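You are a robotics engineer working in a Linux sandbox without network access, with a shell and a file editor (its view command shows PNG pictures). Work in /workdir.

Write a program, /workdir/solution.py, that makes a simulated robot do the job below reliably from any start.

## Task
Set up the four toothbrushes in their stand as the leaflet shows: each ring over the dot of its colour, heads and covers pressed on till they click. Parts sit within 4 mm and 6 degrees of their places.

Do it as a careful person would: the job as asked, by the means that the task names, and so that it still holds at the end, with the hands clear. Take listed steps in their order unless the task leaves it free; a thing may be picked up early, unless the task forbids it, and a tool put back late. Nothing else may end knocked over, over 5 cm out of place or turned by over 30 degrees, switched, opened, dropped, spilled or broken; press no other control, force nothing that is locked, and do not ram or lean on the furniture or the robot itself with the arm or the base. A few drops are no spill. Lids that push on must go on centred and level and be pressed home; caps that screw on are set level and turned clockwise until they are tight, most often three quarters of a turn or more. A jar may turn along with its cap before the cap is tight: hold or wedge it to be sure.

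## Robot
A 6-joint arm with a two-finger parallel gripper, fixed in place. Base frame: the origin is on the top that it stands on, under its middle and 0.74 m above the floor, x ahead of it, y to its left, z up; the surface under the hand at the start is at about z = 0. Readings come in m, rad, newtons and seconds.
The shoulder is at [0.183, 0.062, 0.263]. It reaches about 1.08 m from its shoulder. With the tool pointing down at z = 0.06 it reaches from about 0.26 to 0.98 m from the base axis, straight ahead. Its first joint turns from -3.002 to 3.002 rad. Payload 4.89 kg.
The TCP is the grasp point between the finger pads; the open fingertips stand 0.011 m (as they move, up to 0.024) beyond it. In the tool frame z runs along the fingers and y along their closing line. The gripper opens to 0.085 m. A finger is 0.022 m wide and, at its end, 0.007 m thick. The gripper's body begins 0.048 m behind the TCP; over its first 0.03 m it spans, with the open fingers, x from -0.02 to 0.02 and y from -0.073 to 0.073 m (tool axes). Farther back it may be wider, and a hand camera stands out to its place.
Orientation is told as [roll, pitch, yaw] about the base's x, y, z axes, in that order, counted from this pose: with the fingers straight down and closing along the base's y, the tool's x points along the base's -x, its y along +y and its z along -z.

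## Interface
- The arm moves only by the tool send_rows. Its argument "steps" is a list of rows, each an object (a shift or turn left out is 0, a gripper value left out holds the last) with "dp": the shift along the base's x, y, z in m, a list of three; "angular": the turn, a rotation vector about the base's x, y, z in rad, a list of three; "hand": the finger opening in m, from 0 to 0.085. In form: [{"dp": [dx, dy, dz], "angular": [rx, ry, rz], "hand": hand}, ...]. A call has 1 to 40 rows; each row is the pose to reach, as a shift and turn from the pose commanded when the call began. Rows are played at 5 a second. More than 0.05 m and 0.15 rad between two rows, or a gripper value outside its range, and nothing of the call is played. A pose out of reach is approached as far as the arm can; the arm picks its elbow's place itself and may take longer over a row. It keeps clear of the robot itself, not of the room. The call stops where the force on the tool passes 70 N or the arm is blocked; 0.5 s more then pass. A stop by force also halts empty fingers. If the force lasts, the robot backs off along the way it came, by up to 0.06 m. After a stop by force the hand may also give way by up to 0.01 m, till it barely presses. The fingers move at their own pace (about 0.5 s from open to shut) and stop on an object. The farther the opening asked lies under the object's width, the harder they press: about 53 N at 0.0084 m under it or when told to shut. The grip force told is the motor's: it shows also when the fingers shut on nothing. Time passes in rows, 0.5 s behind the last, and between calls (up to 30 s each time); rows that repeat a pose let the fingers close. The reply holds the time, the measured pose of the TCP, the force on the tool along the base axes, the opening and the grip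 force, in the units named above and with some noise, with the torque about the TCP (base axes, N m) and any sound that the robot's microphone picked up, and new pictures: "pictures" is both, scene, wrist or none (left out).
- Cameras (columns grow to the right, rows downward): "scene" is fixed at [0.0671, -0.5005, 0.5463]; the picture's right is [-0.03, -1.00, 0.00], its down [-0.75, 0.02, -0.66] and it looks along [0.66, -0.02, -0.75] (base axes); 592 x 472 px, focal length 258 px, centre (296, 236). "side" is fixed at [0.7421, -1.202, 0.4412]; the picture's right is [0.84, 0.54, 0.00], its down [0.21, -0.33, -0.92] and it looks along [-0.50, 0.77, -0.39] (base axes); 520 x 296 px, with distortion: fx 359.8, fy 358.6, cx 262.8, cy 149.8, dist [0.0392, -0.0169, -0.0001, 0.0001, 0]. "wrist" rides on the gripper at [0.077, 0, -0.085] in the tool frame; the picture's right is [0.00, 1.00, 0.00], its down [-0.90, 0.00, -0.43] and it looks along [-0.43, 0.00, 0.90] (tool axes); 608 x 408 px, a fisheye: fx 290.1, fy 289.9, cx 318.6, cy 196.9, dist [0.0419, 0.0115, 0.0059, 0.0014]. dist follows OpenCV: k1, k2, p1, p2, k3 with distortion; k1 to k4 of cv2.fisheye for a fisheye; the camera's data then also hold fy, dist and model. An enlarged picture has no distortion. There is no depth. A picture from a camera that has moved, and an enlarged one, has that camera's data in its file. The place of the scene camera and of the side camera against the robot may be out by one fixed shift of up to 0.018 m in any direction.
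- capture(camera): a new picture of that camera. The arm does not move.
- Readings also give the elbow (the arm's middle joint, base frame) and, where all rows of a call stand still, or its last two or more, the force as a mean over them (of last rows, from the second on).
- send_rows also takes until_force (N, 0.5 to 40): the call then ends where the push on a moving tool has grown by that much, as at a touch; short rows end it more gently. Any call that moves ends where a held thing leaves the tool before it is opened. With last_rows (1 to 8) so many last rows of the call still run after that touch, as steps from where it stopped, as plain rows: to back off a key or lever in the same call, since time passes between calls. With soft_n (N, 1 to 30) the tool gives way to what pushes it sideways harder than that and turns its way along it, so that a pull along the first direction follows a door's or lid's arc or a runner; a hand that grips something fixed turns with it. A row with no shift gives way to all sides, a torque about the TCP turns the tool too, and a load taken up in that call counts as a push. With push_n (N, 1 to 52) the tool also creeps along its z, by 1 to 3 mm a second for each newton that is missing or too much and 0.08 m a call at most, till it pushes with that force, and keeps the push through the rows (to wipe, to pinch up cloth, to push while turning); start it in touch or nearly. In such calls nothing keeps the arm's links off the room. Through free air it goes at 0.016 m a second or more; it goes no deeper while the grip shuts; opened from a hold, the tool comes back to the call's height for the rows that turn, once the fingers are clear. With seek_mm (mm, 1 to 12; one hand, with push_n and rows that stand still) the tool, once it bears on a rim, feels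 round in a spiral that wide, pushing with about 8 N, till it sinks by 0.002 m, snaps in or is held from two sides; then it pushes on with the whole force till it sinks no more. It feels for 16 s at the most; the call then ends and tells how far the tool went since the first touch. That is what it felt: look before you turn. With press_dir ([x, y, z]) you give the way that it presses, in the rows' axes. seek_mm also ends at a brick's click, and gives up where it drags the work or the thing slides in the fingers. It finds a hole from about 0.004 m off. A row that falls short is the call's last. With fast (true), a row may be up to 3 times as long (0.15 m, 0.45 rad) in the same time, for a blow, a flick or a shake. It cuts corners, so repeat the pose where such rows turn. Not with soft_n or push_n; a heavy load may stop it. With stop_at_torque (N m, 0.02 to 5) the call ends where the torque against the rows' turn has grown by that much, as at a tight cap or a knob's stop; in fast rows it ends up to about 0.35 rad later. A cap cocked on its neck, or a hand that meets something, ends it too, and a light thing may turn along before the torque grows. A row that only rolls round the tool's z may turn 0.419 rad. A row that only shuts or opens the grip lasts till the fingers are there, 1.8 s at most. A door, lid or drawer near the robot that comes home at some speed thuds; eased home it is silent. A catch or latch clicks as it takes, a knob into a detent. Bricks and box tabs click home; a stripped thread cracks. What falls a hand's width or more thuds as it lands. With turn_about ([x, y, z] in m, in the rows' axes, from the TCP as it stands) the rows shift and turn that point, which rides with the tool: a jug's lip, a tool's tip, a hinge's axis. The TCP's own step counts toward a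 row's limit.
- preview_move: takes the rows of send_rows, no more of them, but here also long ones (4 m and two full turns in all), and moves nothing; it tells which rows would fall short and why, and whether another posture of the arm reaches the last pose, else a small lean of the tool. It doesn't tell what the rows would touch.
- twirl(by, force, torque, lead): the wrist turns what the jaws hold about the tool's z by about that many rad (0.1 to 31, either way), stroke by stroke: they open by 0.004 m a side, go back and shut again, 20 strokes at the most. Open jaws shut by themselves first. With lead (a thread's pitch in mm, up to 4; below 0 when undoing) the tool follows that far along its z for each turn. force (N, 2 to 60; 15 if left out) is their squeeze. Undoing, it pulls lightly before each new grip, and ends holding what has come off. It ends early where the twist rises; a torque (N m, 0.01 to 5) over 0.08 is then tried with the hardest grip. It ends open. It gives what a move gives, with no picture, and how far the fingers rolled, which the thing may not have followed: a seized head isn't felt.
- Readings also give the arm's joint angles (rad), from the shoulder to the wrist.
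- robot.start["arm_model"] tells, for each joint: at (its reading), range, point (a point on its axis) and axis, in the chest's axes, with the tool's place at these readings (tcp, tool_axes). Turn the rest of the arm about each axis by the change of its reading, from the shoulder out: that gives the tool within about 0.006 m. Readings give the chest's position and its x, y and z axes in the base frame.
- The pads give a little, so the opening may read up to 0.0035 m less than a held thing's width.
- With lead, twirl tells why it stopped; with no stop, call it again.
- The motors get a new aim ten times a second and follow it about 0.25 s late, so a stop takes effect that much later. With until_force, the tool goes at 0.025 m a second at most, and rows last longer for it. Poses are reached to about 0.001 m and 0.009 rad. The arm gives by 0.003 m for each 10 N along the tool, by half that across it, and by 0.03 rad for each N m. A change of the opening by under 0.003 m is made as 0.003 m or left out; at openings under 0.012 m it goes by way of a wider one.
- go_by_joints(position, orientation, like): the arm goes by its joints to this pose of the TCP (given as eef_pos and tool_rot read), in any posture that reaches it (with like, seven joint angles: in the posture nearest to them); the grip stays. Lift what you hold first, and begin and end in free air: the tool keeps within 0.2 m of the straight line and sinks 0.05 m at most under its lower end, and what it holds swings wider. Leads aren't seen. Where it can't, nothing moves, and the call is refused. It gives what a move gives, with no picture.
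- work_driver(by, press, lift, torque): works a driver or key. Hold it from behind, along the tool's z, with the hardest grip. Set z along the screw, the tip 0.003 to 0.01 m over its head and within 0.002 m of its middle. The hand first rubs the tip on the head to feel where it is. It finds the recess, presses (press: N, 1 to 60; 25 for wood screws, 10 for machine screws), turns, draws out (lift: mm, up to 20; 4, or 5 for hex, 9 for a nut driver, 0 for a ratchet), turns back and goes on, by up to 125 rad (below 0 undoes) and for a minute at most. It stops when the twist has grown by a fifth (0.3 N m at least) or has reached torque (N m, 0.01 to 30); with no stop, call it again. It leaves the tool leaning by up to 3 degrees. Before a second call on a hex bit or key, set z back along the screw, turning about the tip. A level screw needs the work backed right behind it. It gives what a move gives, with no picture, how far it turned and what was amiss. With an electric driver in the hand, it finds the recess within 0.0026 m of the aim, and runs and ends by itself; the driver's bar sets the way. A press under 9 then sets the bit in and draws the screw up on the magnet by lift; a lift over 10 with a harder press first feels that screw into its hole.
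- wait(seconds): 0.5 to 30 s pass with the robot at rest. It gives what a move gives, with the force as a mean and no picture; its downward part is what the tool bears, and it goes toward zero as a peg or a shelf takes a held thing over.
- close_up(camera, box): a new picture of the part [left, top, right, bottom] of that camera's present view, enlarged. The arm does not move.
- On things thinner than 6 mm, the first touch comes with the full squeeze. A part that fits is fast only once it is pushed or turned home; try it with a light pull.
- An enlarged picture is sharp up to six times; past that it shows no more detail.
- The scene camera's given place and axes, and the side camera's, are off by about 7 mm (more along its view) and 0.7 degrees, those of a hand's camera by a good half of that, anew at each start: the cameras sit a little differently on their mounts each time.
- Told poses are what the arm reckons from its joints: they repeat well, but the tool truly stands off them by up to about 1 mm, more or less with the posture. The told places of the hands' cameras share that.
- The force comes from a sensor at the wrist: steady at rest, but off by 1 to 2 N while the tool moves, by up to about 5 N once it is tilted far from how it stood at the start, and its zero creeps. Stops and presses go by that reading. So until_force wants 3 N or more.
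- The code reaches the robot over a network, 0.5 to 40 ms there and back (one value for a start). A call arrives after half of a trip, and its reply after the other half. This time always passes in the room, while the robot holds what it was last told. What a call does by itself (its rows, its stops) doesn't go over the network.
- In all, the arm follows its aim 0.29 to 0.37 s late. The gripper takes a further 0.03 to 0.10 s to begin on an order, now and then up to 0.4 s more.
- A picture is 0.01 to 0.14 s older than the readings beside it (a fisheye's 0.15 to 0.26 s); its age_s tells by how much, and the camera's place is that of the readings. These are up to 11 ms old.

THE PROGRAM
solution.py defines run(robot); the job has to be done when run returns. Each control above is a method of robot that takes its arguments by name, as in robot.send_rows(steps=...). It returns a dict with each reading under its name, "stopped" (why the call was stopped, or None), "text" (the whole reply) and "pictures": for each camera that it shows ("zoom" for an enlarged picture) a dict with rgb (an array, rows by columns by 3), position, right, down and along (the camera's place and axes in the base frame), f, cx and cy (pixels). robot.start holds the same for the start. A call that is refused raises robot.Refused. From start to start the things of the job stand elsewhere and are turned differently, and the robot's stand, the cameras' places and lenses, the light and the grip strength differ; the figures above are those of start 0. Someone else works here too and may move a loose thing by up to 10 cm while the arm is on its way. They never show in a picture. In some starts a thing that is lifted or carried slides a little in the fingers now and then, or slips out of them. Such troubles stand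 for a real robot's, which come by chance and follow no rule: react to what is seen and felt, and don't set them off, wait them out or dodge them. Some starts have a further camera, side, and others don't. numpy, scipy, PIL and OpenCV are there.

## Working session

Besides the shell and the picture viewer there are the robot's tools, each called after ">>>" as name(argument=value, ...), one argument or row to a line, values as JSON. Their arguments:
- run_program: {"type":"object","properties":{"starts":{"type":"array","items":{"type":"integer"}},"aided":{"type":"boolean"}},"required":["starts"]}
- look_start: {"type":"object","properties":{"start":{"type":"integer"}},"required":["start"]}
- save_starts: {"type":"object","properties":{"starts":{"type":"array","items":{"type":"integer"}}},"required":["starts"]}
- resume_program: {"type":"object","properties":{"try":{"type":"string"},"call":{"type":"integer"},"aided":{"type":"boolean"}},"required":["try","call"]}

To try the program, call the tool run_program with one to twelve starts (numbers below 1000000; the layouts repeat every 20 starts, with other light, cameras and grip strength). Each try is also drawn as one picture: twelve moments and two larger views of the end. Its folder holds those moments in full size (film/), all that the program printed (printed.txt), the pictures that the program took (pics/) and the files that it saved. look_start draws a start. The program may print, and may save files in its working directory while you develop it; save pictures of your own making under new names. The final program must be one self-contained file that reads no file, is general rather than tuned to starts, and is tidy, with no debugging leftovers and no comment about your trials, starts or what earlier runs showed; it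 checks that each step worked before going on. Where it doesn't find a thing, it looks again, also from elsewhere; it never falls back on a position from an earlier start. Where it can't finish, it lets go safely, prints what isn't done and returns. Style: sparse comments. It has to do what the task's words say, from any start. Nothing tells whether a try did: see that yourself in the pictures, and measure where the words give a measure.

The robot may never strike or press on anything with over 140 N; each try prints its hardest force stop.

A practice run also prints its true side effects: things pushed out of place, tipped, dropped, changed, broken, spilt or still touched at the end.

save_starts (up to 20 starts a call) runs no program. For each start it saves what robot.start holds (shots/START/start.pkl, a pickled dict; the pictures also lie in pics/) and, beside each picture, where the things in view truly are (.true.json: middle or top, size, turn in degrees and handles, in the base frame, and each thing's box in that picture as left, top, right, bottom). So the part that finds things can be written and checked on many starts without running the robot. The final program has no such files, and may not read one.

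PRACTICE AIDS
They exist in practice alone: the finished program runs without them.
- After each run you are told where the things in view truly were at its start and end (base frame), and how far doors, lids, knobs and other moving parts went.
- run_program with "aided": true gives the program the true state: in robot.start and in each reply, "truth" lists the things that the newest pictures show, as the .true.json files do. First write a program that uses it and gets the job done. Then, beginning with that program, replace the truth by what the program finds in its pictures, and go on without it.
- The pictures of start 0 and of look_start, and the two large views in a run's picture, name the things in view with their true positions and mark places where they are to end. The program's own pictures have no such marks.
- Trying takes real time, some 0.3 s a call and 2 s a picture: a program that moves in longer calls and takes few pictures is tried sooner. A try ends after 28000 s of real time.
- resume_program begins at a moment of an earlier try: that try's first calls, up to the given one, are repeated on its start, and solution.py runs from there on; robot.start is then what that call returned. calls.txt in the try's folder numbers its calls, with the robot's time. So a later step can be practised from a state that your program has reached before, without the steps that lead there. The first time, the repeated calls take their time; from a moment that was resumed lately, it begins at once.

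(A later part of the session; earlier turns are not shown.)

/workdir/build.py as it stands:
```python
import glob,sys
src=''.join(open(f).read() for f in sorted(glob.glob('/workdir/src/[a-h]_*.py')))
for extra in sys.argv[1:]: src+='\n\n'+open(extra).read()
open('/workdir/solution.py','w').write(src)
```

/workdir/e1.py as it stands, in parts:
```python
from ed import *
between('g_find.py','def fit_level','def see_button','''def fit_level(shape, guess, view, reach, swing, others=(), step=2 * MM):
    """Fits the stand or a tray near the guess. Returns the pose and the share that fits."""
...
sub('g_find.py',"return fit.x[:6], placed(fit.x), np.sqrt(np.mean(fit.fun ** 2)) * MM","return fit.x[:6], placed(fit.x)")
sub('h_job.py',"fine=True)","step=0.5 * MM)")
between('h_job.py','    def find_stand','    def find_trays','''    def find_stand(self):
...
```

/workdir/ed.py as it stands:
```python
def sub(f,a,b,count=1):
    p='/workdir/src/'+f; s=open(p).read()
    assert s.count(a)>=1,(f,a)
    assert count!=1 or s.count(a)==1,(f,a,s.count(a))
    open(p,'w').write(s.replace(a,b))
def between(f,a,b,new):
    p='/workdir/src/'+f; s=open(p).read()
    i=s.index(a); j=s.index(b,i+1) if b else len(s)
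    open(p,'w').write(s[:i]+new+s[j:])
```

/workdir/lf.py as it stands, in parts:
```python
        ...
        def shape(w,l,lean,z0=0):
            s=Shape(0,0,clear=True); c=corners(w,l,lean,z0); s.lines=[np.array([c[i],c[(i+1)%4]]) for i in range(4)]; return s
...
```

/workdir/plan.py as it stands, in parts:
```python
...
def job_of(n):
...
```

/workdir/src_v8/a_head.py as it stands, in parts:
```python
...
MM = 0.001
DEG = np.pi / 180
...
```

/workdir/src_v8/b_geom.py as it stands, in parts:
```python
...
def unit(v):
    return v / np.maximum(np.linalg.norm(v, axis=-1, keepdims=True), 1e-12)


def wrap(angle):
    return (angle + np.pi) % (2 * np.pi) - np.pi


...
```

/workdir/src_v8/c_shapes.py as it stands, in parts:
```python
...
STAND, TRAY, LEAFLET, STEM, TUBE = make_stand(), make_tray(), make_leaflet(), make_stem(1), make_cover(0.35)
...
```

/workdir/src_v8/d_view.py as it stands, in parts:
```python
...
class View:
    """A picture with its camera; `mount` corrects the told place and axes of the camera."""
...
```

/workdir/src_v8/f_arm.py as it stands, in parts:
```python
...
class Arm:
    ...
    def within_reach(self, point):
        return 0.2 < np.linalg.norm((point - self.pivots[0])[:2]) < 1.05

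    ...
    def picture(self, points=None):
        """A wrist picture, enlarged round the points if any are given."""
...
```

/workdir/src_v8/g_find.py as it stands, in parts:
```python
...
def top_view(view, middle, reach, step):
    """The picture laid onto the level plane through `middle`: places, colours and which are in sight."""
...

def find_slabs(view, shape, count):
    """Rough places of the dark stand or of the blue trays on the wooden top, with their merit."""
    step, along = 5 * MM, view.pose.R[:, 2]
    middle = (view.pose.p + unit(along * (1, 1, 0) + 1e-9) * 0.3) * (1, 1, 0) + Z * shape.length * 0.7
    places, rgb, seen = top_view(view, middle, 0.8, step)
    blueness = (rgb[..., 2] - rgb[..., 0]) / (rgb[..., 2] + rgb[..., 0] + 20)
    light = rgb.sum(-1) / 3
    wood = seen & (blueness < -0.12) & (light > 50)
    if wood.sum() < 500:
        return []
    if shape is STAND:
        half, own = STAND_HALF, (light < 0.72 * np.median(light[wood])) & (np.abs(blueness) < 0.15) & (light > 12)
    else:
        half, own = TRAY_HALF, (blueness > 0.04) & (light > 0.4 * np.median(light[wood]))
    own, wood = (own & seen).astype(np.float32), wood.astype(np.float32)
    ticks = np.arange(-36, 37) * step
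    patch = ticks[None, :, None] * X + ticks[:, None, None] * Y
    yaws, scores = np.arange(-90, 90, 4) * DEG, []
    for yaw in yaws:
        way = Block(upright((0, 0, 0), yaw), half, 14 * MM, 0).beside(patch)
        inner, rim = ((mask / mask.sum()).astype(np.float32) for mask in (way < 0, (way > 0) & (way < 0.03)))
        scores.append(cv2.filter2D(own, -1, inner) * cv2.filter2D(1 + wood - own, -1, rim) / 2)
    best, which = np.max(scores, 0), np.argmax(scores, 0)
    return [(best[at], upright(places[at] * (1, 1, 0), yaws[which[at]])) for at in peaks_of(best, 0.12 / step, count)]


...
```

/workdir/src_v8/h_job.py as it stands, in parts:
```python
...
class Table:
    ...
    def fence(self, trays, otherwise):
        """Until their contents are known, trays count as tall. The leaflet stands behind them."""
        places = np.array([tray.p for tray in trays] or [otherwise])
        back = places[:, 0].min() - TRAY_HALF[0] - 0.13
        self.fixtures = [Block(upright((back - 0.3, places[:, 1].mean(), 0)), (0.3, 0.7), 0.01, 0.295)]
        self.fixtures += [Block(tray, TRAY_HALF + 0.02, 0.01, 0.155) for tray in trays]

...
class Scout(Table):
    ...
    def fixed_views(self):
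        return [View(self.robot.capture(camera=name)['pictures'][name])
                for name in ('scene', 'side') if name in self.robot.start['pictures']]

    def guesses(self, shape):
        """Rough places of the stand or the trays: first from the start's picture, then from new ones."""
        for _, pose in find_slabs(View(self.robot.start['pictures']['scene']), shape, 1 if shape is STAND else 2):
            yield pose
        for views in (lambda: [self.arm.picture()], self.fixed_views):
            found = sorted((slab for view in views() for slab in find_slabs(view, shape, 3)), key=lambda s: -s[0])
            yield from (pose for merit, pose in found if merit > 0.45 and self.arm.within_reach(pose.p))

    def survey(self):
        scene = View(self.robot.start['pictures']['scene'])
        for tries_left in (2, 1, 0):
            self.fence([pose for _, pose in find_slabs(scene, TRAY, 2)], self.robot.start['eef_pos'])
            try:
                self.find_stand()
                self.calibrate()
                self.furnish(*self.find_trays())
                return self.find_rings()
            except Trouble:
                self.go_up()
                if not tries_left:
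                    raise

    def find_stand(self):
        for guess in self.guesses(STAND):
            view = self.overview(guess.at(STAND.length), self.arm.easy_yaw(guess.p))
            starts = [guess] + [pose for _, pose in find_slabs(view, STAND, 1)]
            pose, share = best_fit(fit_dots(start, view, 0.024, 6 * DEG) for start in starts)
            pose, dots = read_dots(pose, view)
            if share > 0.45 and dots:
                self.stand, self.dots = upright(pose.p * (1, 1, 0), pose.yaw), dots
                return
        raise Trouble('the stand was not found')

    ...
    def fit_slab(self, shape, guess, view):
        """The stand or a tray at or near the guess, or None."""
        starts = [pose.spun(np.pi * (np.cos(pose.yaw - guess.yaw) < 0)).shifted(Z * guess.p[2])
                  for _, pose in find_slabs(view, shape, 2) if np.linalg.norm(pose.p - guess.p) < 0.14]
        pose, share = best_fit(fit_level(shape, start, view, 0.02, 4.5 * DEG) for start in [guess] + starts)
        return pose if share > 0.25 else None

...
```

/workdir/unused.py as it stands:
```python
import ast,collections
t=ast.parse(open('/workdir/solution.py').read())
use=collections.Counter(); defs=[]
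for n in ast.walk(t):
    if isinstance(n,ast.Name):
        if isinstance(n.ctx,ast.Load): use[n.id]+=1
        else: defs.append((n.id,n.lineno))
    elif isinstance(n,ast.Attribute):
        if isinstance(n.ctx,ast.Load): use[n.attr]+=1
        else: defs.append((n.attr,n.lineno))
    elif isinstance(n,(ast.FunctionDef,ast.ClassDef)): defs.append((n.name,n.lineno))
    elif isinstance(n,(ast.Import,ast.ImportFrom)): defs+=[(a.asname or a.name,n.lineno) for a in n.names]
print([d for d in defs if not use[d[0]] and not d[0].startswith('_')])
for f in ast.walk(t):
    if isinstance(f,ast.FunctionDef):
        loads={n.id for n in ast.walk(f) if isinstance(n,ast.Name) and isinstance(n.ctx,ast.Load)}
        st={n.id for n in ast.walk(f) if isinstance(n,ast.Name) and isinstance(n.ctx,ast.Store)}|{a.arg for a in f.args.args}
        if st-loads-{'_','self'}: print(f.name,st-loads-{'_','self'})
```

```bash
cd /workdir && grep -n "find_slabs\|self.guesses\|fixed_views" src/*.py && cat > /tmp/e.py <<'E'
from ed import *
sub('g_find.py','''def find_slabs(view, shape, count):
    """Rough places of the dark stand or of the blue trays on the wooden top, with their merit."""
    step, along = 5 * MM, view.pose.R[:, 2]
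    middle = (view.pose.p + unit(along * (1, 1, 0) + 1e-9) * 0.3) * (1, 1, 0) + Z * shape.length * 0.7
    places, rgb, seen = top_view(view, middle, 0.8, step)
''','''def find_slabs(view, shape, count, near):
    """Rough places of the dark stand or of the blue trays on the wooden top, with their merit."""
    step = 5 * MM
    places, rgb, seen = top_view(view, near * (1, 1, 0) + Z * shape.length * 0.7, 0.8, step)
''')
between('h_job.py','    def guesses(self, shape):','            try:\n                self.find_stand()','''    def sighted(self, shape, views=None):
        """Rough places of the stand or the trays in these pictures, else in the start's; the likeliest first."""
        start, places = self.robot.start, []
        views = views or [View(picture) for picture in start['pictures'].values()]
        found = [slab for view in views for slab in find_slabs(view, shape, 3, np.array(start['eef_pos']))]
        for merit, pose in sorted(found, key=lambda slab: -slab[0]):
            new = all(np.linalg.norm(pose.p - other.p) > 0.15 for other in places)
            if new and merit > 0.4 and self.arm.within_reach(pose.p):
                places.append(pose)
        return places

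    def guesses(self, shape):
        """Rough places of the stand or the trays: first from the start's pictures, then from new ones."""
        yield from self.sighted(shape)[:2]
        yield from self.sighted(shape, self.fixed_views() + [self.arm.picture()])

    def survey(self):
        for tries_left in (2, 1, 0):
            self.fence(self.sighted(TRAY)[:2], self.robot.start['eef_pos'])
''')
sub('h_job.py','find_slabs(view, STAND, 1)]','find_slabs(view, STAND, 1, guess.p)]')
sub('h_job.py','find_slabs(view, shape, 2) if','find_slabs(view, shape, 2, guess.p) if')
E
cat ed.py; cp /tmp/e.py e_now.py && python3 e_now.py; diff src_v8/h_job.py src/h_job.py
cat > gs2.py <<'E'
import os; os.environ['OMP_NUM_THREADS']=os.environ['OPENBLAS_NUM_THREADS']='1'
from plan import *
from multiprocessing import Pool
cv2.setNumThreads(1)
def one(n):
    j=job_of(n); t0=time.process_time(); s=j.sighted(STAND); t=j.sighted(TRAY)[:2]; t0=time.process_time()-t0
    e=lambda p,q:(np.linalg.norm((p.p-q.p)[:2])*1000,abs(wrap(2*(p.yaw-q.yaw))/2)/DEG)
    out=[e(s[0],j.stand)] if s else [(999,0)]
    for tr in j.trays: out.append(min([e(p,tr) for p in t] or [(999,0)]))
    return n,np.array(out),t0
if __name__=='__main__':
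    ns=sorted(int(f.split('/')[-2]) for f in glob.glob('/workdir/shots/*/start.pkl'))
    with Pool(2) as p: R=p.map(one,ns)
    A=np.array([r[1] for r in R]); print(len(R),'median',np.median(A,0).ravel(),'\nmax',A.max(0).ravel(),'time',np.mean([r[2] for r in R]))
    for n,o,_ in R:
        if o[:,0].max()>35 or o[:,1].max()>9 or n==435: print(n,o.ravel())
E
time python3 gs2.py
```

```text
src/g_find.py:23:def find_slabs(view, shape, count):
src/h_job.py:313:    def fixed_views(self):
src/h_job.py:319:        for _, pose in find_slabs(View(self.robot.start['pictures']['scene']), shape, 1 if shape is STAND else 2):
src/h_job.py:321:        for views in (lambda: [self.arm.picture()], self.fixed_views):
src/h_job.py:322:            found = sorted((slab for view in views() for slab in find_slabs(view, shape, 3)), key=lambda s: -s[0])
src/h_job.py:328:            self.fence([pose for _, pose in find_slabs(scene, TRAY, 2)], self.robot.start['eef_pos'])
src/h_job.py:340:        for guess in self.guesses(STAND):
src/h_job.py:342:            starts = [guess] + [pose for _, pose in find_slabs(view, STAND, 1)]
src/h_job.py:366:                  for _, pose in find_slabs(view, shape, 2) if np.linalg.norm(pose.p - guess.p) < 0.14]
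src/h_job.py:372:        for guess in self.guesses(TRAY):
def sub(f,a,b,count=1):
    p='/workdir/src/'+f; s=open(p).read()
    assert s.count(a)>=1,(f,a)
    assert count!=1 or s.count(a)==1,(f,a,s.count(a))
    open(p,'w').write(s.replace(a,b))
def between(f,a,b,new):
    p='/workdir/src/'+f; s=open(p).read()
    i=s.index(a); j=s.index(b,i+1) if b else len(s)
    open(p,'w').write(s[:i]+new+s[j:])
316a317,327
>     def sighted(self, shape, views=None):
>         """Rough places of the stand or the trays in these pictures, else in the start's; the likeliest first."""
>         start, places = self.robot.start, []
>         views = views or [View(picture) for picture in start['pictures'].values()]
>         found = [slab for view in views for slab in find_slabs(view, shape, 3, np.array(start['eef_pos']))]
>         for merit, pose in sorted(found, key=lambda slab: -slab[0]):
>             new = all(np.linalg.norm(pose.p - other.p) > 0.15 for other in places)
>             if new and merit > 0.4 and self.arm.within_reach(pose.p):
>                 places.append(pose)
>         return places
> 
318,323c329,331
<         """Rough places of the stand or the trays: first from the start's picture, then from new ones."""
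<         for _, pose in find_slabs(View(self.robot.start['pictures']['scene']), shape, 1 if shape is STAND else 2):
<             yield pose
<         for views in (lambda: [self.arm.picture()], self.fixed_views):
<             found = sorted((slab for view in views() for slab in find_slabs(view, shape, 3)), key=lambda s: -s[0])
<             yield from (pose for merit, pose in found if merit > 0.45 and self.arm.within_reach(pose.p))
---
>         """Rough places of the stand or the trays: first from the start's pictures, then from new ones."""
>         yield from self.sighted(shape)[:2]
>         yield from self.sighted(shape, self.fixed_views() + [self.arm.picture()])
326d333
<         scene = View(self.robot.start['pictures']['scene'])
328c335
<             self.fence([pose for _, pose in find_slabs(scene, TRAY, 2)], self.robot.start['eef_pos'])
---
>             self.fence(self.sighted(TRAY)[:2], self.robot.start['eef_pos'])
342c349
<             starts = [guess] + [pose for _, pose in find_slabs(view, STAND, 1)]
---
>             starts = [guess] + [pose for _, pose in find_slabs(view, STAND, 1, guess.p)]
366c373
<                   for _, pose in find_slabs(view, shape, 2) if np.linalg.norm(pose.p - guess.p) < 0.14]
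---
>                   for _, pose in find_slabs(view, shape, 2, guess.p) if np.linalg.norm(pose.p - guess.p) < 0.14]
125 median [11.01  1.   11.71  2.    9.11  2.  ] 
max [38.66  3.   38.72  3.   33.37  2.  ] time 2.3077369037599986
122 [38.66  0.   38.72  2.   28.16  2.  ]
435 [ 6.92  0.   13.19  1.    2.89  1.  ]
real	2m32.402s
user	4m39.648s
sys	0m9.893s
```

```bash
cd /workdir && sed 's/j=job_of(n); t0/j=job_of(n); j.robot.start["pictures"].pop("side",None); t0/' gs2.py > gs3.py && python3 gs3.py && python3 build.py && awk 'length>120' solution.py | wc -l && python3 unused.py && python3 -m py_compile solution.py && rm -rf src_v9 && cp -r src src_v9 && cp solution.py solution_v9_plain.py && md5sum solution.py
```

```text
125 median [10.6   1.   11.96  2.    9.11  2.  ] 
max [38.66  3.   38.72  3.   33.37  2.  ] time 1.5528144848400007
122 [38.66  0.   38.72  2.   28.16  2.  ]
435 [ 6.92  0.   17.9   1.    2.89  1.  ]
0
[('run', 1975)]
0c552608f380ae46eafdabf9d58545f1  solution.py
```

>>> run_program(
  starts=[435,500,501,502,503,504,505,506,507,508,509,510],
)

```text
start 435: the program ran to its end; ended at 1145 s after 755 calls; force stops 0; side effects: none; picture: runs/067_start435/film.png
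truly, at the start (base frame, m): toothbrush stand middle [0.345, -0.506, 0.018], turned -20.0 degrees; toothbrush handle middle [0.228, -0.841, 0.078], turned 77.0 degrees; blue marker ring middle [0.353, -0.743, 0.008], turned 51.0 degrees; toothbrush handle middle [0.241, -0.783, 0.078], turned 77.0 degrees; pink marker ring middle [0.302, -0.858, 0.008], turned 77.0 degrees; toothbrush handle middle [0.254, -0.724, 0.078], turned 77.0 degrees; green marker ring middle [0.342, -0.683, 0.008], turned 77.0 degrees; toothbrush handle middle [0.268, -0.666, 0.078], turned 77.0 degrees; orange marker ring middle [0.359, -0.824, 0.004], turned -17.0 degrees; sonic brush head middle [0.319, -0.305, 0.037], turned 85.0 degrees; travel cover middle [0.242, -0.298, 0.047], turned 85.0 degrees; sonic brush head middle [0.324, -0.245, 0.037], turned 85.0 degrees; travel cover middle [0.248, -0.238, 0.047], turned 85.0 degrees; sonic brush head middle [0.329, -0.185, 0.037], turned 85.0 degrees; travel cover middle [0.253, -0.178, 0.047], turned 85.0 degrees; sonic brush head middle [0.335, -0.125, 0.037], turned 85.0 degrees
truly, at the end (base frame, m): toothbrush stand middle [0.345, -0.506, 0.018], turned -20.0 degrees; toothbrush handle middle [0.373, -0.515, 0.082], turned -12.0 degrees; blue marker ring middle [0.262, -0.475, 0.13], turned -98.0 degrees; toothbrush handle middle [0.43, -0.538, 0.082], turned -21.0 degrees; pink marker ring middle [0.317, -0.494, 0.13], turned -45.0 degrees; toothbrush handle middle [0.317, -0.495, 0.082], turned -20.0 degrees; green marker ring middle [0.373, -0.515, 0.13], turned -123.0 degrees; toothbrush handle middle [0.262, -0.475, 0.082], turned -20.0 degrees; orange marker ring middle [0.43, -0.538, 0.13], turned -83.0 degrees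; sonic brush head middle [0.261, -0.475, 0.168], turned -21.0 degrees; travel cover middle [0.262, -0.475, 0.163], turned -102.0 degrees; sonic brush head middle [0.317, -0.495, 0.168], turned -21.0 degrees; travel cover middle [0.317, -0.495, 0.163], turned -21.0 degrees; sonic brush head middle [0.43, -0.538, 0.168], turned -20.0 degrees; travel cover middle [0.43, -0.538, 0.163], turned 11.0 degrees; sonic brush head middle [0.373, -0.516, 0.168], turned -29.0 degrees
The cover of the green brush is not done: it does not sit right.

start 500: the program ran to its end; ended at 656 s after 409 calls; force stops 0; side effects: none; picture: runs/067_start500/film.png
truly, at the start (base frame, m): toothbrush stand middle [0.351, -0.481, 0.018], turned -157.0 degrees; toothbrush handle middle [0.247, -0.88, 0.078], turned 90.0 degrees; blue marker ring middle [0.409, -0.815, 0.004], turned 111.0 degrees; toothbrush handle middle [0.247, -0.82, 0.078], turned 90.0 degrees; pink marker ring middle [0.323, -0.88, 0.008], turned 90.0 degrees; toothbrush handle middle [0.247, -0.76, 0.078], turned 90.0 degrees; green marker ring middle [0.323, -0.7, 0.008], turned 90.0 degrees; toothbrush handle middle [0.247, -0.7, 0.078], turned 90.0 degrees; orange marker ring middle [0.347, -0.815, 0.008], turned -17.0 degrees; sonic brush head middle [0.324, -0.3, 0.037], turned 90.0 degrees; travel cover middle [0.247, -0.3, 0.047], turned 90.0 degrees; sonic brush head middle [0.324, -0.24, 0.037], turned 90.0 degrees; travel cover middle [0.247, -0.24, 0.047], turned 90.0 degrees; sonic brush head middle [0.324, -0.18, 0.037], turned 90.0 degrees; travel cover middle [0.247, -0.18, 0.047], turned 90.0 degrees; sonic brush head middle [0.324, -0.12, 0.037], turned 90.0 degrees
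truly, at the end (base frame, m): toothbrush stand middle [0.351, -0.481, 0.018], turned -158.0 degrees; toothbrush handle middle [0.268, -0.516, 0.082], turned -157.0 degrees; blue marker ring middle [0.434, -0.445, 0.13], turned -157.0 degrees; toothbrush handle middle [0.323, -0.492, 0.082], turned -157.0 degrees; pink marker ring middle [0.38, -0.47, 0.13], turned -147.0 degrees; toothbrush handle middle [0.379, -0.47, 0.082], turned -158.0 degrees; green marker ring middle [0.323, -0.492, 0.13], turned -87.0 degrees; toothbrush handle middle [0.434, -0.446, 0.082], turned -158.0 degrees; orange marker ring middle [0.268, -0.516, 0.13], turned 118.0 degrees; sonic brush head middle [0.433, -0.445, 0.168], turned -157.0 degrees; travel cover middle [0.434, -0.446, 0.163], turned 122.0 degrees; sonic brush head middle [0.379, -0.469, 0.168], turned -157.0 degrees; travel cover middle [0.379, -0.47, 0.163], turned 112.0 degrees; sonic brush head middle [0.323, -0.491, 0.168], turned -158.0 degrees; travel cover middle [0.323, -0.492, 0.163], turned -96.0 degrees; sonic brush head middle [0.268, -0.515, 0.168], turned -157.0 degrees

start 501: the program ran to its end; ended at 537 s after 361 calls; force stops 0; side effects: none; picture: runs/067_start501/film.png
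truly, at the start (base frame, m): toothbrush stand middle [0.238, -0.542, 0.018], turned 73.0 degrees; toothbrush handle middle [0.197, -0.93, 0.078], turned 90.0 degrees; blue marker ring middle [0.243, -0.785, 0.008], turned -2.0 degrees; toothbrush handle middle [0.197, -0.87, 0.078], turned 90.0 degrees; pink marker ring middle [0.273, -0.93, 0.008], turned 90.0 degrees; toothbrush handle middle [0.197, -0.81, 0.078], turned 90.0 degrees; green marker ring middle [0.273, -0.75, 0.008], turned 90.0 degrees; toothbrush handle middle [0.197, -0.75, 0.078], turned 90.0 degrees; orange marker ring middle [0.339, -0.781, 0.004], turned -108.0 degrees; sonic brush head middle [0.268, -0.352, 0.037], turned 84.0 degrees; travel cover middle [0.191, -0.343, 0.047], turned 84.0 degrees; sonic brush head middle [0.274, -0.292, 0.037], turned 84.0 degrees; travel cover middle [0.198, -0.284, 0.047], turned 84.0 degrees; sonic brush head middle [0.281, -0.232, 0.037], turned 84.0 degrees; travel cover middle [0.205, -0.224, 0.047], turned 84.0 degrees; sonic brush head middle [0.287, -0.173, 0.037], turned 84.0 degrees
truly, at the end (base frame, m): toothbrush stand middle [0.238, -0.542, 0.018], turned 73.0 degrees; toothbrush handle middle [0.211, -0.627, 0.082], turned 71.0 degrees; blue marker ring middle [0.211, -0.627, 0.13], turned -22.0 degrees; toothbrush handle middle [0.229, -0.569, 0.082], turned 72.0 degrees; pink marker ring middle [0.229, -0.57, 0.13], turned 48.0 degrees; toothbrush handle middle [0.247, -0.512, 0.082], turned 72.0 degrees; green marker ring middle [0.247, -0.513, 0.13], turned 20.0 degrees; toothbrush handle middle [0.264, -0.456, 0.082], turned 72.0 degrees; orange marker ring middle [0.264, -0.456, 0.13], turned -105.0 degrees; sonic brush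 head middle [0.265, -0.456, 0.168], turned 73.0 degrees; travel cover middle [0.264, -0.456, 0.163], turned 62.0 degrees; sonic brush head middle [0.247, -0.512, 0.168], turned 72.0 degrees; travel cover middle [0.247, -0.512, 0.163], turned -18.0 degrees; sonic brush head middle [0.23, -0.57, 0.168], turned 72.0 degrees; travel cover middle [0.229, -0.569, 0.163], turned 133.0 degrees; sonic brush head middle [0.212, -0.627, 0.168], turned 72.0 degrees

start 502: the program ran to its end; ended at 621 s after 377 calls; force stops 0; side effects: none; picture: runs/067_start502/film.png
truly, at the start (base frame, m): toothbrush stand middle [0.328, -0.578, 0.018], turned -4.0 degrees; toothbrush handle middle [0.297, -0.88, 0.078], turned 90.0 degrees; blue marker ring middle [0.393, -0.742, 0.008], turned 119.0 degrees; toothbrush handle middle [0.297, -0.82, 0.078], turned 90.0 degrees; pink marker ring middle [0.373, -0.88, 0.008], turned 90.0 degrees; toothbrush handle middle [0.297, -0.76, 0.078], turned 90.0 degrees; green marker ring middle [0.373, -0.7, 0.008], turned 90.0 degrees; toothbrush handle middle [0.297, -0.7, 0.078], turned 90.0 degrees; orange marker ring middle [0.373, -0.82, 0.008], turned 90.0 degrees; sonic brush head middle [0.374, -0.3, 0.037], turned 90.0 degrees; travel cover middle [0.297, -0.3, 0.047], turned 90.0 degrees; sonic brush head middle [0.374, -0.24, 0.037], turned 90.0 degrees; travel cover middle [0.297, -0.24, 0.047], turned 90.0 degrees; sonic brush head middle [0.374, -0.18, 0.037], turned 90.0 degrees; travel cover middle [0.297, -0.18, 0.047], turned 90.0 degrees; sonic brush head middle [0.374, -0.12, 0.037], turned 90.0 degrees
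truly, at the end (base frame, m): toothbrush stand middle [0.328, -0.578, 0.018], turned -4.0 degrees; toothbrush handle middle [0.358, -0.58, 0.082], turned -5.0 degrees; blue marker ring middle [0.238, -0.572, 0.13], turned 44.0 degrees; toothbrush handle middle [0.298, -0.575, 0.082], turned -5.0 degrees; pink marker ring middle [0.298, -0.575, 0.13], turned 77.0 degrees; toothbrush handle middle [0.418, -0.584, 0.082], turned -4.0 degrees; green marker ring middle [0.358, -0.58, 0.13], turned 24.0 degrees; toothbrush handle middle [0.239, -0.572, 0.082], turned -4.0 degrees; orange marker ring middle [0.418, -0.584, 0.13], turned -37.0 degrees; sonic brush head middle [0.238, -0.572, 0.168], turned -4.0 degrees; travel cover middle [0.239, -0.572, 0.163], turned -84.0 degrees; sonic brush head middle [0.418, -0.585, 0.168], turned -4.0 degrees; travel cover middle [0.418, -0.584, 0.163], turned -15.0 degrees; sonic brush head middle [0.298, -0.576, 0.168], turned -4.0 degrees; travel cover middle [0.298, -0.575, 0.163], turned -96.0 degrees; sonic brush head middle [0.358, -0.58, 0.168], turned -4.0 degrees

start 503: the program ran to its end; ended at 532 s after 348 calls; force stops 0; side effects: none; picture: runs/067_start503/film.png
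truly, at the start (base frame, m): toothbrush stand middle [0.357, -0.539, 0.018], turned 174.0 degrees; toothbrush handle middle [0.31, -0.85, 0.078], turned 97.0 degrees; blue marker ring middle [0.498, -0.742, 0.004], turned 157.0 degrees; toothbrush handle middle [0.302, -0.79, 0.078], turned 97.0 degrees; pink marker ring middle [0.385, -0.84, 0.008], turned 97.0 degrees; toothbrush handle middle [0.295, -0.731, 0.078], turned 97.0 degrees; green marker ring middle [0.363, -0.662, 0.008], turned 97.0 degrees; toothbrush handle middle [0.288, -0.671, 0.078], turned 97.0 degrees; orange marker ring middle [0.461, -0.805, 0.004], turned 15.0 degrees; sonic brush head middle [0.374, -0.3, 0.037], turned 90.0 degrees; travel cover middle [0.297, -0.3, 0.047], turned 90.0 degrees; sonic brush head middle [0.374, -0.24, 0.037], turned 90.0 degrees; travel cover middle [0.297, -0.24, 0.047], turned 90.0 degrees; sonic brush head middle [0.374, -0.18, 0.037], turned 90.0 degrees; travel cover middle [0.297, -0.18, 0.047], turned 90.0 degrees; sonic brush head middle [0.374, -0.12, 0.037], turned 90.0 degrees
truly, at the end (base frame, m): toothbrush stand middle [0.357, -0.539, 0.018], turned 174.0 degrees; toothbrush handle middle [0.387, -0.543, 0.082], turned 173.0 degrees; blue marker ring middle [0.447, -0.55, 0.13], turned -128.0 degrees; toothbrush handle middle [0.327, -0.535, 0.082], turned 174.0 degrees; pink marker ring middle [0.388, -0.544, 0.13], turned -149.0 degrees; toothbrush handle middle [0.447, -0.55, 0.082], turned 175.0 degrees; green marker ring middle [0.328, -0.535, 0.13], turned 121.0 degrees; toothbrush handle middle [0.268, -0.53, 0.082], turned 175.0 degrees; orange marker ring middle [0.268, -0.53, 0.13], turned 87.0 degrees; sonic brush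 head middle [0.268, -0.529, 0.168], turned 174.0 degrees; travel cover middle [0.268, -0.53, 0.163], turned 93.0 degrees; sonic brush head middle [0.447, -0.549, 0.168], turned 173.0 degrees; travel cover middle [0.447, -0.55, 0.163], turned 163.0 degrees; sonic brush head middle [0.327, -0.535, 0.168], turned 173.0 degrees; travel cover middle [0.327, -0.535, 0.163], turned 173.0 degrees; sonic brush head middle [0.387, -0.543, 0.168], turned 174.0 degrees

start 504: the program ran to its end; ended at 593 s after 379 calls; force stops 0; side effects: none; picture: runs/067_start504/film.png
truly, at the start (base frame, m): toothbrush stand middle [0.396, -0.557, 0.018], turned 133.0 degrees; toothbrush handle middle [0.297, -0.93, 0.078], turned 90.0 degrees; blue marker ring middle [0.387, -0.869, 0.008], turned 63.0 degrees; toothbrush handle middle [0.297, -0.87, 0.078], turned 90.0 degrees; pink marker ring middle [0.373, -0.93, 0.008], turned 90.0 degrees; toothbrush handle middle [0.297, -0.81, 0.078], turned 90.0 degrees; green marker ring middle [0.373, -0.75, 0.008], turned 90.0 degrees; toothbrush handle middle [0.297, -0.75, 0.078], turned 90.0 degrees; orange marker ring middle [0.432, -0.857, 0.004], turned 3.0 degrees; sonic brush head middle [0.374, -0.35, 0.037], turned 90.0 degrees; travel cover middle [0.297, -0.35, 0.047], turned 90.0 degrees; sonic brush head middle [0.374, -0.29, 0.037], turned 90.0 degrees; travel cover middle [0.297, -0.29, 0.047], turned 90.0 degrees; sonic brush head middle [0.374, -0.23, 0.037], turned 90.0 degrees; travel cover middle [0.297, -0.23, 0.047], turned 90.0 degrees; sonic brush head middle [0.374, -0.17, 0.037], turned 90.0 degrees
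truly, at the end (base frame, m): toothbrush stand middle [0.396, -0.557, 0.018], turned 133.0 degrees; toothbrush handle middle [0.457, -0.622, 0.082], turned 132.0 degrees; blue marker ring middle [0.457, -0.623, 0.13], turned 87.0 degrees; toothbrush handle middle [0.416, -0.579, 0.082], turned 133.0 degrees; pink marker ring middle [0.416, -0.58, 0.13], turned 177.0 degrees; toothbrush handle middle [0.374, -0.535, 0.082], turned 133.0 degrees; green marker ring middle [0.375, -0.535, 0.13], turned 93.0 degrees; toothbrush handle middle [0.334, -0.492, 0.082], turned 132.0 degrees; orange marker ring middle [0.335, -0.491, 0.13], turned 86.0 degrees; sonic brush head middle [0.335, -0.491, 0.168], turned 133.0 degrees; travel cover middle [0.334, -0.492, 0.163], turned 120.0 degrees; sonic brush head middle [0.375, -0.534, 0.168], turned 133.0 degrees; travel cover middle [0.374, -0.535, 0.163], turned 43.0 degrees; sonic brush head middle [0.417, -0.579, 0.168], turned 133.0 degrees; travel cover middle [0.416, -0.579, 0.163], turned 42.0 degrees; sonic brush head middle [0.457, -0.622, 0.168], turned 133.0 degrees

start 505: the program ran to its end; ended at 620 s after 373 calls; force stops 0; side effects: none; picture: runs/067_start505/film.png
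truly, at the start (base frame, m): toothbrush stand middle [0.42, -0.538, 0.018], turned 67.0 degrees; toothbrush handle middle [0.294, -0.918, 0.078], turned 90.0 degrees; blue marker ring middle [0.448, -0.86, 0.004], turned -123.0 degrees; toothbrush handle middle [0.294, -0.858, 0.078], turned 90.0 degrees; pink marker ring middle [0.37, -0.918, 0.008], turned 90.0 degrees; toothbrush handle middle [0.294, -0.798, 0.078], turned 90.0 degrees; green marker ring middle [0.37, -0.738, 0.008], turned 90.0 degrees; toothbrush handle middle [0.294, -0.738, 0.078], turned 90.0 degrees; orange marker ring middle [0.448, -0.756, 0.004], turned -2.0 degrees; sonic brush head middle [0.374, -0.35, 0.037], turned 90.0 degrees; travel cover middle [0.297, -0.35, 0.047], turned 90.0 degrees; sonic brush head middle [0.374, -0.29, 0.037], turned 90.0 degrees; travel cover middle [0.297, -0.29, 0.047], turned 90.0 degrees; sonic brush head middle [0.374, -0.23, 0.037], turned 90.0 degrees; travel cover middle [0.297, -0.23, 0.047], turned 90.0 degrees; sonic brush head middle [0.374, -0.17, 0.037], turned 90.0 degrees
truly, at the end (base frame, m): toothbrush stand middle [0.42, -0.538, 0.018], turned 67.0 degrees; toothbrush handle middle [0.385, -0.621, 0.082], turned 66.0 degrees; blue marker ring middle [0.385, -0.62, 0.13], turned -106.0 degrees; toothbrush handle middle [0.409, -0.566, 0.082], turned 66.0 degrees; pink marker ring middle [0.408, -0.566, 0.13], turned 85.0 degrees; toothbrush handle middle [0.431, -0.511, 0.082], turned 67.0 degrees; green marker ring middle [0.431, -0.512, 0.13], turned -13.0 degrees; toothbrush handle middle [0.455, -0.456, 0.082], turned 66.0 degrees; orange marker ring middle [0.454, -0.456, 0.13], turned -44.0 degrees; sonic brush head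 middle [0.455, -0.456, 0.168], turned 67.0 degrees; travel cover middle [0.455, -0.456, 0.163], turned 57.0 degrees; sonic brush head middle [0.432, -0.511, 0.168], turned 67.0 degrees; travel cover middle [0.431, -0.511, 0.163], turned 67.0 degrees; sonic brush head middle [0.409, -0.567, 0.168], turned 67.0 degrees; travel cover middle [0.409, -0.566, 0.163], turned 66.0 degrees; sonic brush head middle [0.385, -0.621, 0.168], turned 67.0 degrees

start 506: the program ran to its end; ended at 577 s after 354 calls; force stops 0; side effects: none; picture: runs/067_start506/film.png
truly, at the start (base frame, m): toothbrush stand middle [0.323, -0.565, 0.018], turned 133.0 degrees; toothbrush handle middle [0.297, -0.93, 0.078], turned 90.0 degrees; blue marker ring middle [0.355, -0.801, 0.008], turned 137.0 degrees; toothbrush handle middle [0.297, -0.87, 0.078], turned 90.0 degrees; pink marker ring middle [0.373, -0.93, 0.008], turned 90.0 degrees; toothbrush handle middle [0.297, -0.81, 0.078], turned 90.0 degrees; green marker ring middle [0.373, -0.75, 0.008], turned 90.0 degrees; toothbrush handle middle [0.297, -0.75, 0.078], turned 90.0 degrees; orange marker ring middle [0.451, -0.833, 0.004], turned -3.0 degrees; sonic brush head middle [0.374, -0.35, 0.037], turned 90.0 degrees; travel cover middle [0.297, -0.35, 0.047], turned 90.0 degrees; sonic brush head middle [0.374, -0.29, 0.037], turned 90.0 degrees; travel cover middle [0.297, -0.29, 0.047], turned 90.0 degrees; sonic brush head middle [0.374, -0.23, 0.037], turned 90.0 degrees; travel cover middle [0.297, -0.23, 0.047], turned 90.0 degrees; sonic brush head middle [0.374, -0.17, 0.037], turned 90.0 degrees
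truly, at the end (base frame, m): toothbrush stand middle [0.323, -0.565, 0.018], turned 133.0 degrees; toothbrush handle middle [0.384, -0.632, 0.082], turned 132.0 degrees; blue marker ring middle [0.384, -0.632, 0.13], turned -128.0 degrees; toothbrush handle middle [0.342, -0.588, 0.082], turned 134.0 degrees; pink marker ring middle [0.342, -0.588, 0.13], turned -166.0 degrees; toothbrush handle middle [0.301, -0.543, 0.082], turned 132.0 degrees; green marker ring middle [0.302, -0.543, 0.13], turned 73.0 degrees; toothbrush handle middle [0.261, -0.5, 0.082], turned 133.0 degrees; orange marker ring middle [0.26, -0.5, 0.13], turned 60.0 degrees; sonic brush head middle [0.261, -0.5, 0.168], turned 133.0 degrees; travel cover middle [0.261, -0.5, 0.163], turned 123.0 degrees; sonic brush head middle [0.302, -0.542, 0.168], turned 131.0 degrees; travel cover middle [0.301, -0.543, 0.163], turned 132.0 degrees; sonic brush head middle [0.343, -0.587, 0.168], turned 132.0 degrees; travel cover middle [0.342, -0.588, 0.163], turned 42.0 degrees; sonic brush head middle [0.385, -0.631, 0.168], turned 133.0 degrees

start 507: the program ran to its end; ended at 668 s after 405 calls; force stops 0; side effects: none; picture: runs/067_start507/film.png
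truly, at the start (base frame, m): toothbrush stand middle [0.356, -0.527, 0.018], turned 50.0 degrees; toothbrush handle middle [0.297, -0.93, 0.078], turned 90.0 degrees; blue marker ring middle [0.354, -0.869, 0.008], turned -48.0 degrees; toothbrush handle middle [0.297, -0.87, 0.078], turned 90.0 degrees; pink marker ring middle [0.373, -0.93, 0.008], turned 90.0 degrees; toothbrush handle middle [0.297, -0.81, 0.078], turned 90.0 degrees; green marker ring middle [0.373, -0.75, 0.008], turned 90.0 degrees; toothbrush handle middle [0.297, -0.75, 0.078], turned 90.0 degrees; orange marker ring middle [0.445, -0.79, 0.004], turned -145.0 degrees; sonic brush head middle [0.374, -0.35, 0.037], turned 90.0 degrees; travel cover middle [0.297, -0.35, 0.047], turned 90.0 degrees; sonic brush head middle [0.374, -0.29, 0.037], turned 90.0 degrees; travel cover middle [0.297, -0.29, 0.047], turned 90.0 degrees; sonic brush head middle [0.374, -0.23, 0.037], turned 90.0 degrees; travel cover middle [0.297, -0.23, 0.047], turned 90.0 degrees; sonic brush head middle [0.374, -0.17, 0.037], turned 90.0 degrees
truly, at the end (base frame, m): toothbrush stand middle [0.356, -0.527, 0.018], turned 50.0 degrees; toothbrush handle middle [0.298, -0.596, 0.082], turned 49.0 degrees; blue marker ring middle [0.298, -0.597, 0.13], turned -49.0 degrees; toothbrush handle middle [0.337, -0.551, 0.082], turned 49.0 degrees; pink marker ring middle [0.336, -0.551, 0.13], turned 97.0 degrees; toothbrush handle middle [0.376, -0.504, 0.082], turned 49.0 degrees; green marker ring middle [0.376, -0.504, 0.13], turned 59.0 degrees; toothbrush handle middle [0.413, -0.458, 0.082], turned 49.0 degrees; orange marker ring middle [0.413, -0.458, 0.13], turned -115.0 degrees; sonic brush head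 middle [0.414, -0.458, 0.168], turned 50.0 degrees; travel cover middle [0.413, -0.458, 0.163], turned -31.0 degrees; sonic brush head middle [0.376, -0.505, 0.168], turned 49.0 degrees; travel cover middle [0.376, -0.504, 0.163], turned -41.0 degrees; sonic brush head middle [0.337, -0.551, 0.168], turned 50.0 degrees; travel cover middle [0.337, -0.551, 0.163], turned 49.0 degrees; sonic brush head middle [0.299, -0.597, 0.168], turned 50.0 degrees

start 508: the program ran to its end; ended at 552 s after 358 calls; force stops 0; side effects: none; picture: runs/067_start508/film.png
truly, at the start (base frame, m): toothbrush stand middle [0.394, -0.481, 0.018], turned 126.0 degrees; toothbrush handle middle [0.297, -0.88, 0.078], turned 90.0 degrees; blue marker ring middle [0.373, -0.76, 0.008], turned 90.0 degrees; toothbrush handle middle [0.297, -0.82, 0.078], turned 90.0 degrees; pink marker ring middle [0.373, -0.88, 0.008], turned 90.0 degrees; toothbrush handle middle [0.297, -0.76, 0.078], turned 90.0 degrees; green marker ring middle [0.373, -0.7, 0.008], turned 90.0 degrees; toothbrush handle middle [0.297, -0.7, 0.078], turned 90.0 degrees; orange marker ring middle [0.457, -0.798, 0.004], turned 159.0 degrees; sonic brush head middle [0.374, -0.3, 0.037], turned 90.0 degrees; travel cover middle [0.297, -0.3, 0.047], turned 90.0 degrees; sonic brush head middle [0.374, -0.24, 0.037], turned 90.0 degrees; travel cover middle [0.297, -0.24, 0.047], turned 90.0 degrees; sonic brush head middle [0.374, -0.18, 0.037], turned 90.0 degrees; travel cover middle [0.297, -0.18, 0.047], turned 90.0 degrees; sonic brush head middle [0.374, -0.12, 0.037], turned 90.0 degrees
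truly, at the end (base frame, m): toothbrush stand middle [0.394, -0.481, 0.018], turned 126.0 degrees; toothbrush handle middle [0.446, -0.555, 0.082], turned 125.0 degrees; blue marker ring middle [0.446, -0.555, 0.13], turned 127.0 degrees; toothbrush handle middle [0.411, -0.506, 0.082], turned 125.0 degrees; pink marker ring middle [0.411, -0.506, 0.13], turned -167.0 degrees; toothbrush handle middle [0.377, -0.458, 0.082], turned 125.0 degrees; green marker ring middle [0.377, -0.457, 0.13], turned -154.0 degrees; toothbrush handle middle [0.342, -0.409, 0.082], turned 125.0 degrees; orange marker ring middle [0.341, -0.409, 0.13], turned 165.0 degrees; sonic brush head middle [0.342, -0.409, 0.168], turned 125.0 degrees; travel cover middle [0.342, -0.409, 0.163], turned 46.0 degrees; sonic brush head middle [0.377, -0.457, 0.168], turned 126.0 degrees; travel cover middle [0.377, -0.458, 0.163], turned 36.0 degrees; sonic brush head middle [0.412, -0.506, 0.168], turned 125.0 degrees; travel cover middle [0.411, -0.506, 0.163], turned 35.0 degrees; sonic brush head middle [0.446, -0.554, 0.168], turned 126.0 degrees

start 509: the program ran to its end; ended at 605 s after 371 calls; force stops 0; side effects: none; picture: runs/067_start509/film.png
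truly, at the start (base frame, m): toothbrush stand middle [0.398, -0.478, 0.018], turned -123.0 degrees; toothbrush handle middle [0.297, -0.88, 0.078], turned 90.0 degrees; blue marker ring middle [0.451, -0.74, 0.004], turned -39.0 degrees; toothbrush handle middle [0.297, -0.82, 0.078], turned 90.0 degrees; pink marker ring middle [0.373, -0.88, 0.008], turned 90.0 degrees; toothbrush handle middle [0.297, -0.76, 0.078], turned 90.0 degrees; green marker ring middle [0.373, -0.7, 0.008], turned 90.0 degrees; toothbrush handle middle [0.297, -0.7, 0.078], turned 90.0 degrees; orange marker ring middle [0.456, -0.785, 0.004], turned -166.0 degrees; sonic brush head middle [0.374, -0.3, 0.037], turned 90.0 degrees; travel cover middle [0.297, -0.3, 0.047], turned 90.0 degrees; sonic brush head middle [0.374, -0.24, 0.037], turned 90.0 degrees; travel cover middle [0.297, -0.24, 0.047], turned 90.0 degrees; sonic brush head middle [0.374, -0.18, 0.037], turned 90.0 degrees; travel cover middle [0.297, -0.18, 0.047], turned 90.0 degrees; sonic brush head middle [0.374, -0.12, 0.037], turned 90.0 degrees
truly, at the end (base frame, m): toothbrush stand middle [0.398, -0.478, 0.018], turned -123.0 degrees; toothbrush handle middle [0.349, -0.554, 0.082], turned -124.0 degrees; blue marker ring middle [0.447, -0.403, 0.13], turned 121.0 degrees; toothbrush handle middle [0.381, -0.503, 0.082], turned -123.0 degrees; pink marker ring middle [0.415, -0.453, 0.13], turned -84.0 degrees; toothbrush handle middle [0.415, -0.454, 0.082], turned -122.0 degrees; green marker ring middle [0.382, -0.502, 0.13], turned 166.0 degrees; toothbrush handle middle [0.447, -0.403, 0.082], turned -122.0 degrees; orange marker ring middle [0.349, -0.554, 0.13], turned -49.0 degrees; sonic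 brush head middle [0.446, -0.403, 0.168], turned -123.0 degrees; travel cover middle [0.447, -0.403, 0.163], turned 153.0 degrees; sonic brush head middle [0.415, -0.453, 0.168], turned -124.0 degrees; travel cover middle [0.415, -0.454, 0.163], turned -124.0 degrees; sonic brush head middle [0.381, -0.502, 0.168], turned -123.0 degrees; travel cover middle [0.381, -0.503, 0.163], turned 146.0 degrees; sonic brush head middle [0.348, -0.554, 0.168], turned -124.0 degrees

start 510: the program ran to its end; ended at 557 s after 352 calls; force stops 0; side effects: none; picture: runs/067_start510/film.png
truly, at the start (base frame, m): toothbrush stand middle [0.324, -0.51, 0.018], turned 97.0 degrees; toothbrush handle middle [0.297, -0.88, 0.078], turned 90.0 degrees; blue marker ring middle [0.396, -0.755, 0.008], turned 163.0 degrees; toothbrush handle middle [0.297, -0.82, 0.078], turned 90.0 degrees; pink marker ring middle [0.373, -0.88, 0.008], turned 90.0 degrees; toothbrush handle middle [0.297, -0.76, 0.078], turned 90.0 degrees; green marker ring middle [0.373, -0.7, 0.008], turned 90.0 degrees; toothbrush handle middle [0.297, -0.7, 0.078], turned 90.0 degrees; orange marker ring middle [0.373, -0.82, 0.008], turned 90.0 degrees; sonic brush head middle [0.374, -0.3, 0.037], turned 90.0 degrees; travel cover middle [0.297, -0.3, 0.047], turned 90.0 degrees; sonic brush head middle [0.374, -0.24, 0.037], turned 90.0 degrees; travel cover middle [0.297, -0.24, 0.047], turned 90.0 degrees; sonic brush head middle [0.374, -0.18, 0.037], turned 90.0 degrees; travel cover middle [0.297, -0.18, 0.047], turned 90.0 degrees; sonic brush head middle [0.374, -0.12, 0.037], turned 90.0 degrees
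truly, at the end (base frame, m): toothbrush stand middle [0.324, -0.51, 0.018], turned 97.0 degrees; toothbrush handle middle [0.335, -0.6, 0.082], turned 98.0 degrees; blue marker ring middle [0.335, -0.6, 0.13], turned 163.0 degrees; toothbrush handle middle [0.328, -0.54, 0.082], turned 97.0 degrees; pink marker ring middle [0.328, -0.54, 0.13], turned 164.0 degrees; toothbrush handle middle [0.321, -0.48, 0.082], turned 97.0 degrees; green marker ring middle [0.321, -0.48, 0.13], turned 114.0 degrees; toothbrush handle middle [0.313, -0.421, 0.082], turned 97.0 degrees; orange marker ring middle [0.313, -0.421, 0.13], turned 55.0 degrees; sonic brush head middle [0.314, -0.421, 0.168], turned 97.0 degrees; travel cover middle [0.313, -0.421, 0.163], turned 17.0 degrees; sonic brush head middle [0.322, -0.48, 0.168], turned 97.0 degrees; travel cover middle [0.321, -0.48, 0.163], turned 7.0 degrees; sonic brush head middle [0.329, -0.54, 0.168], turned 98.0 degrees; travel cover middle [0.328, -0.54, 0.163], turned 7.0 degrees; sonic brush head middle [0.336, -0.6, 0.168], turned 97.0 degrees
```

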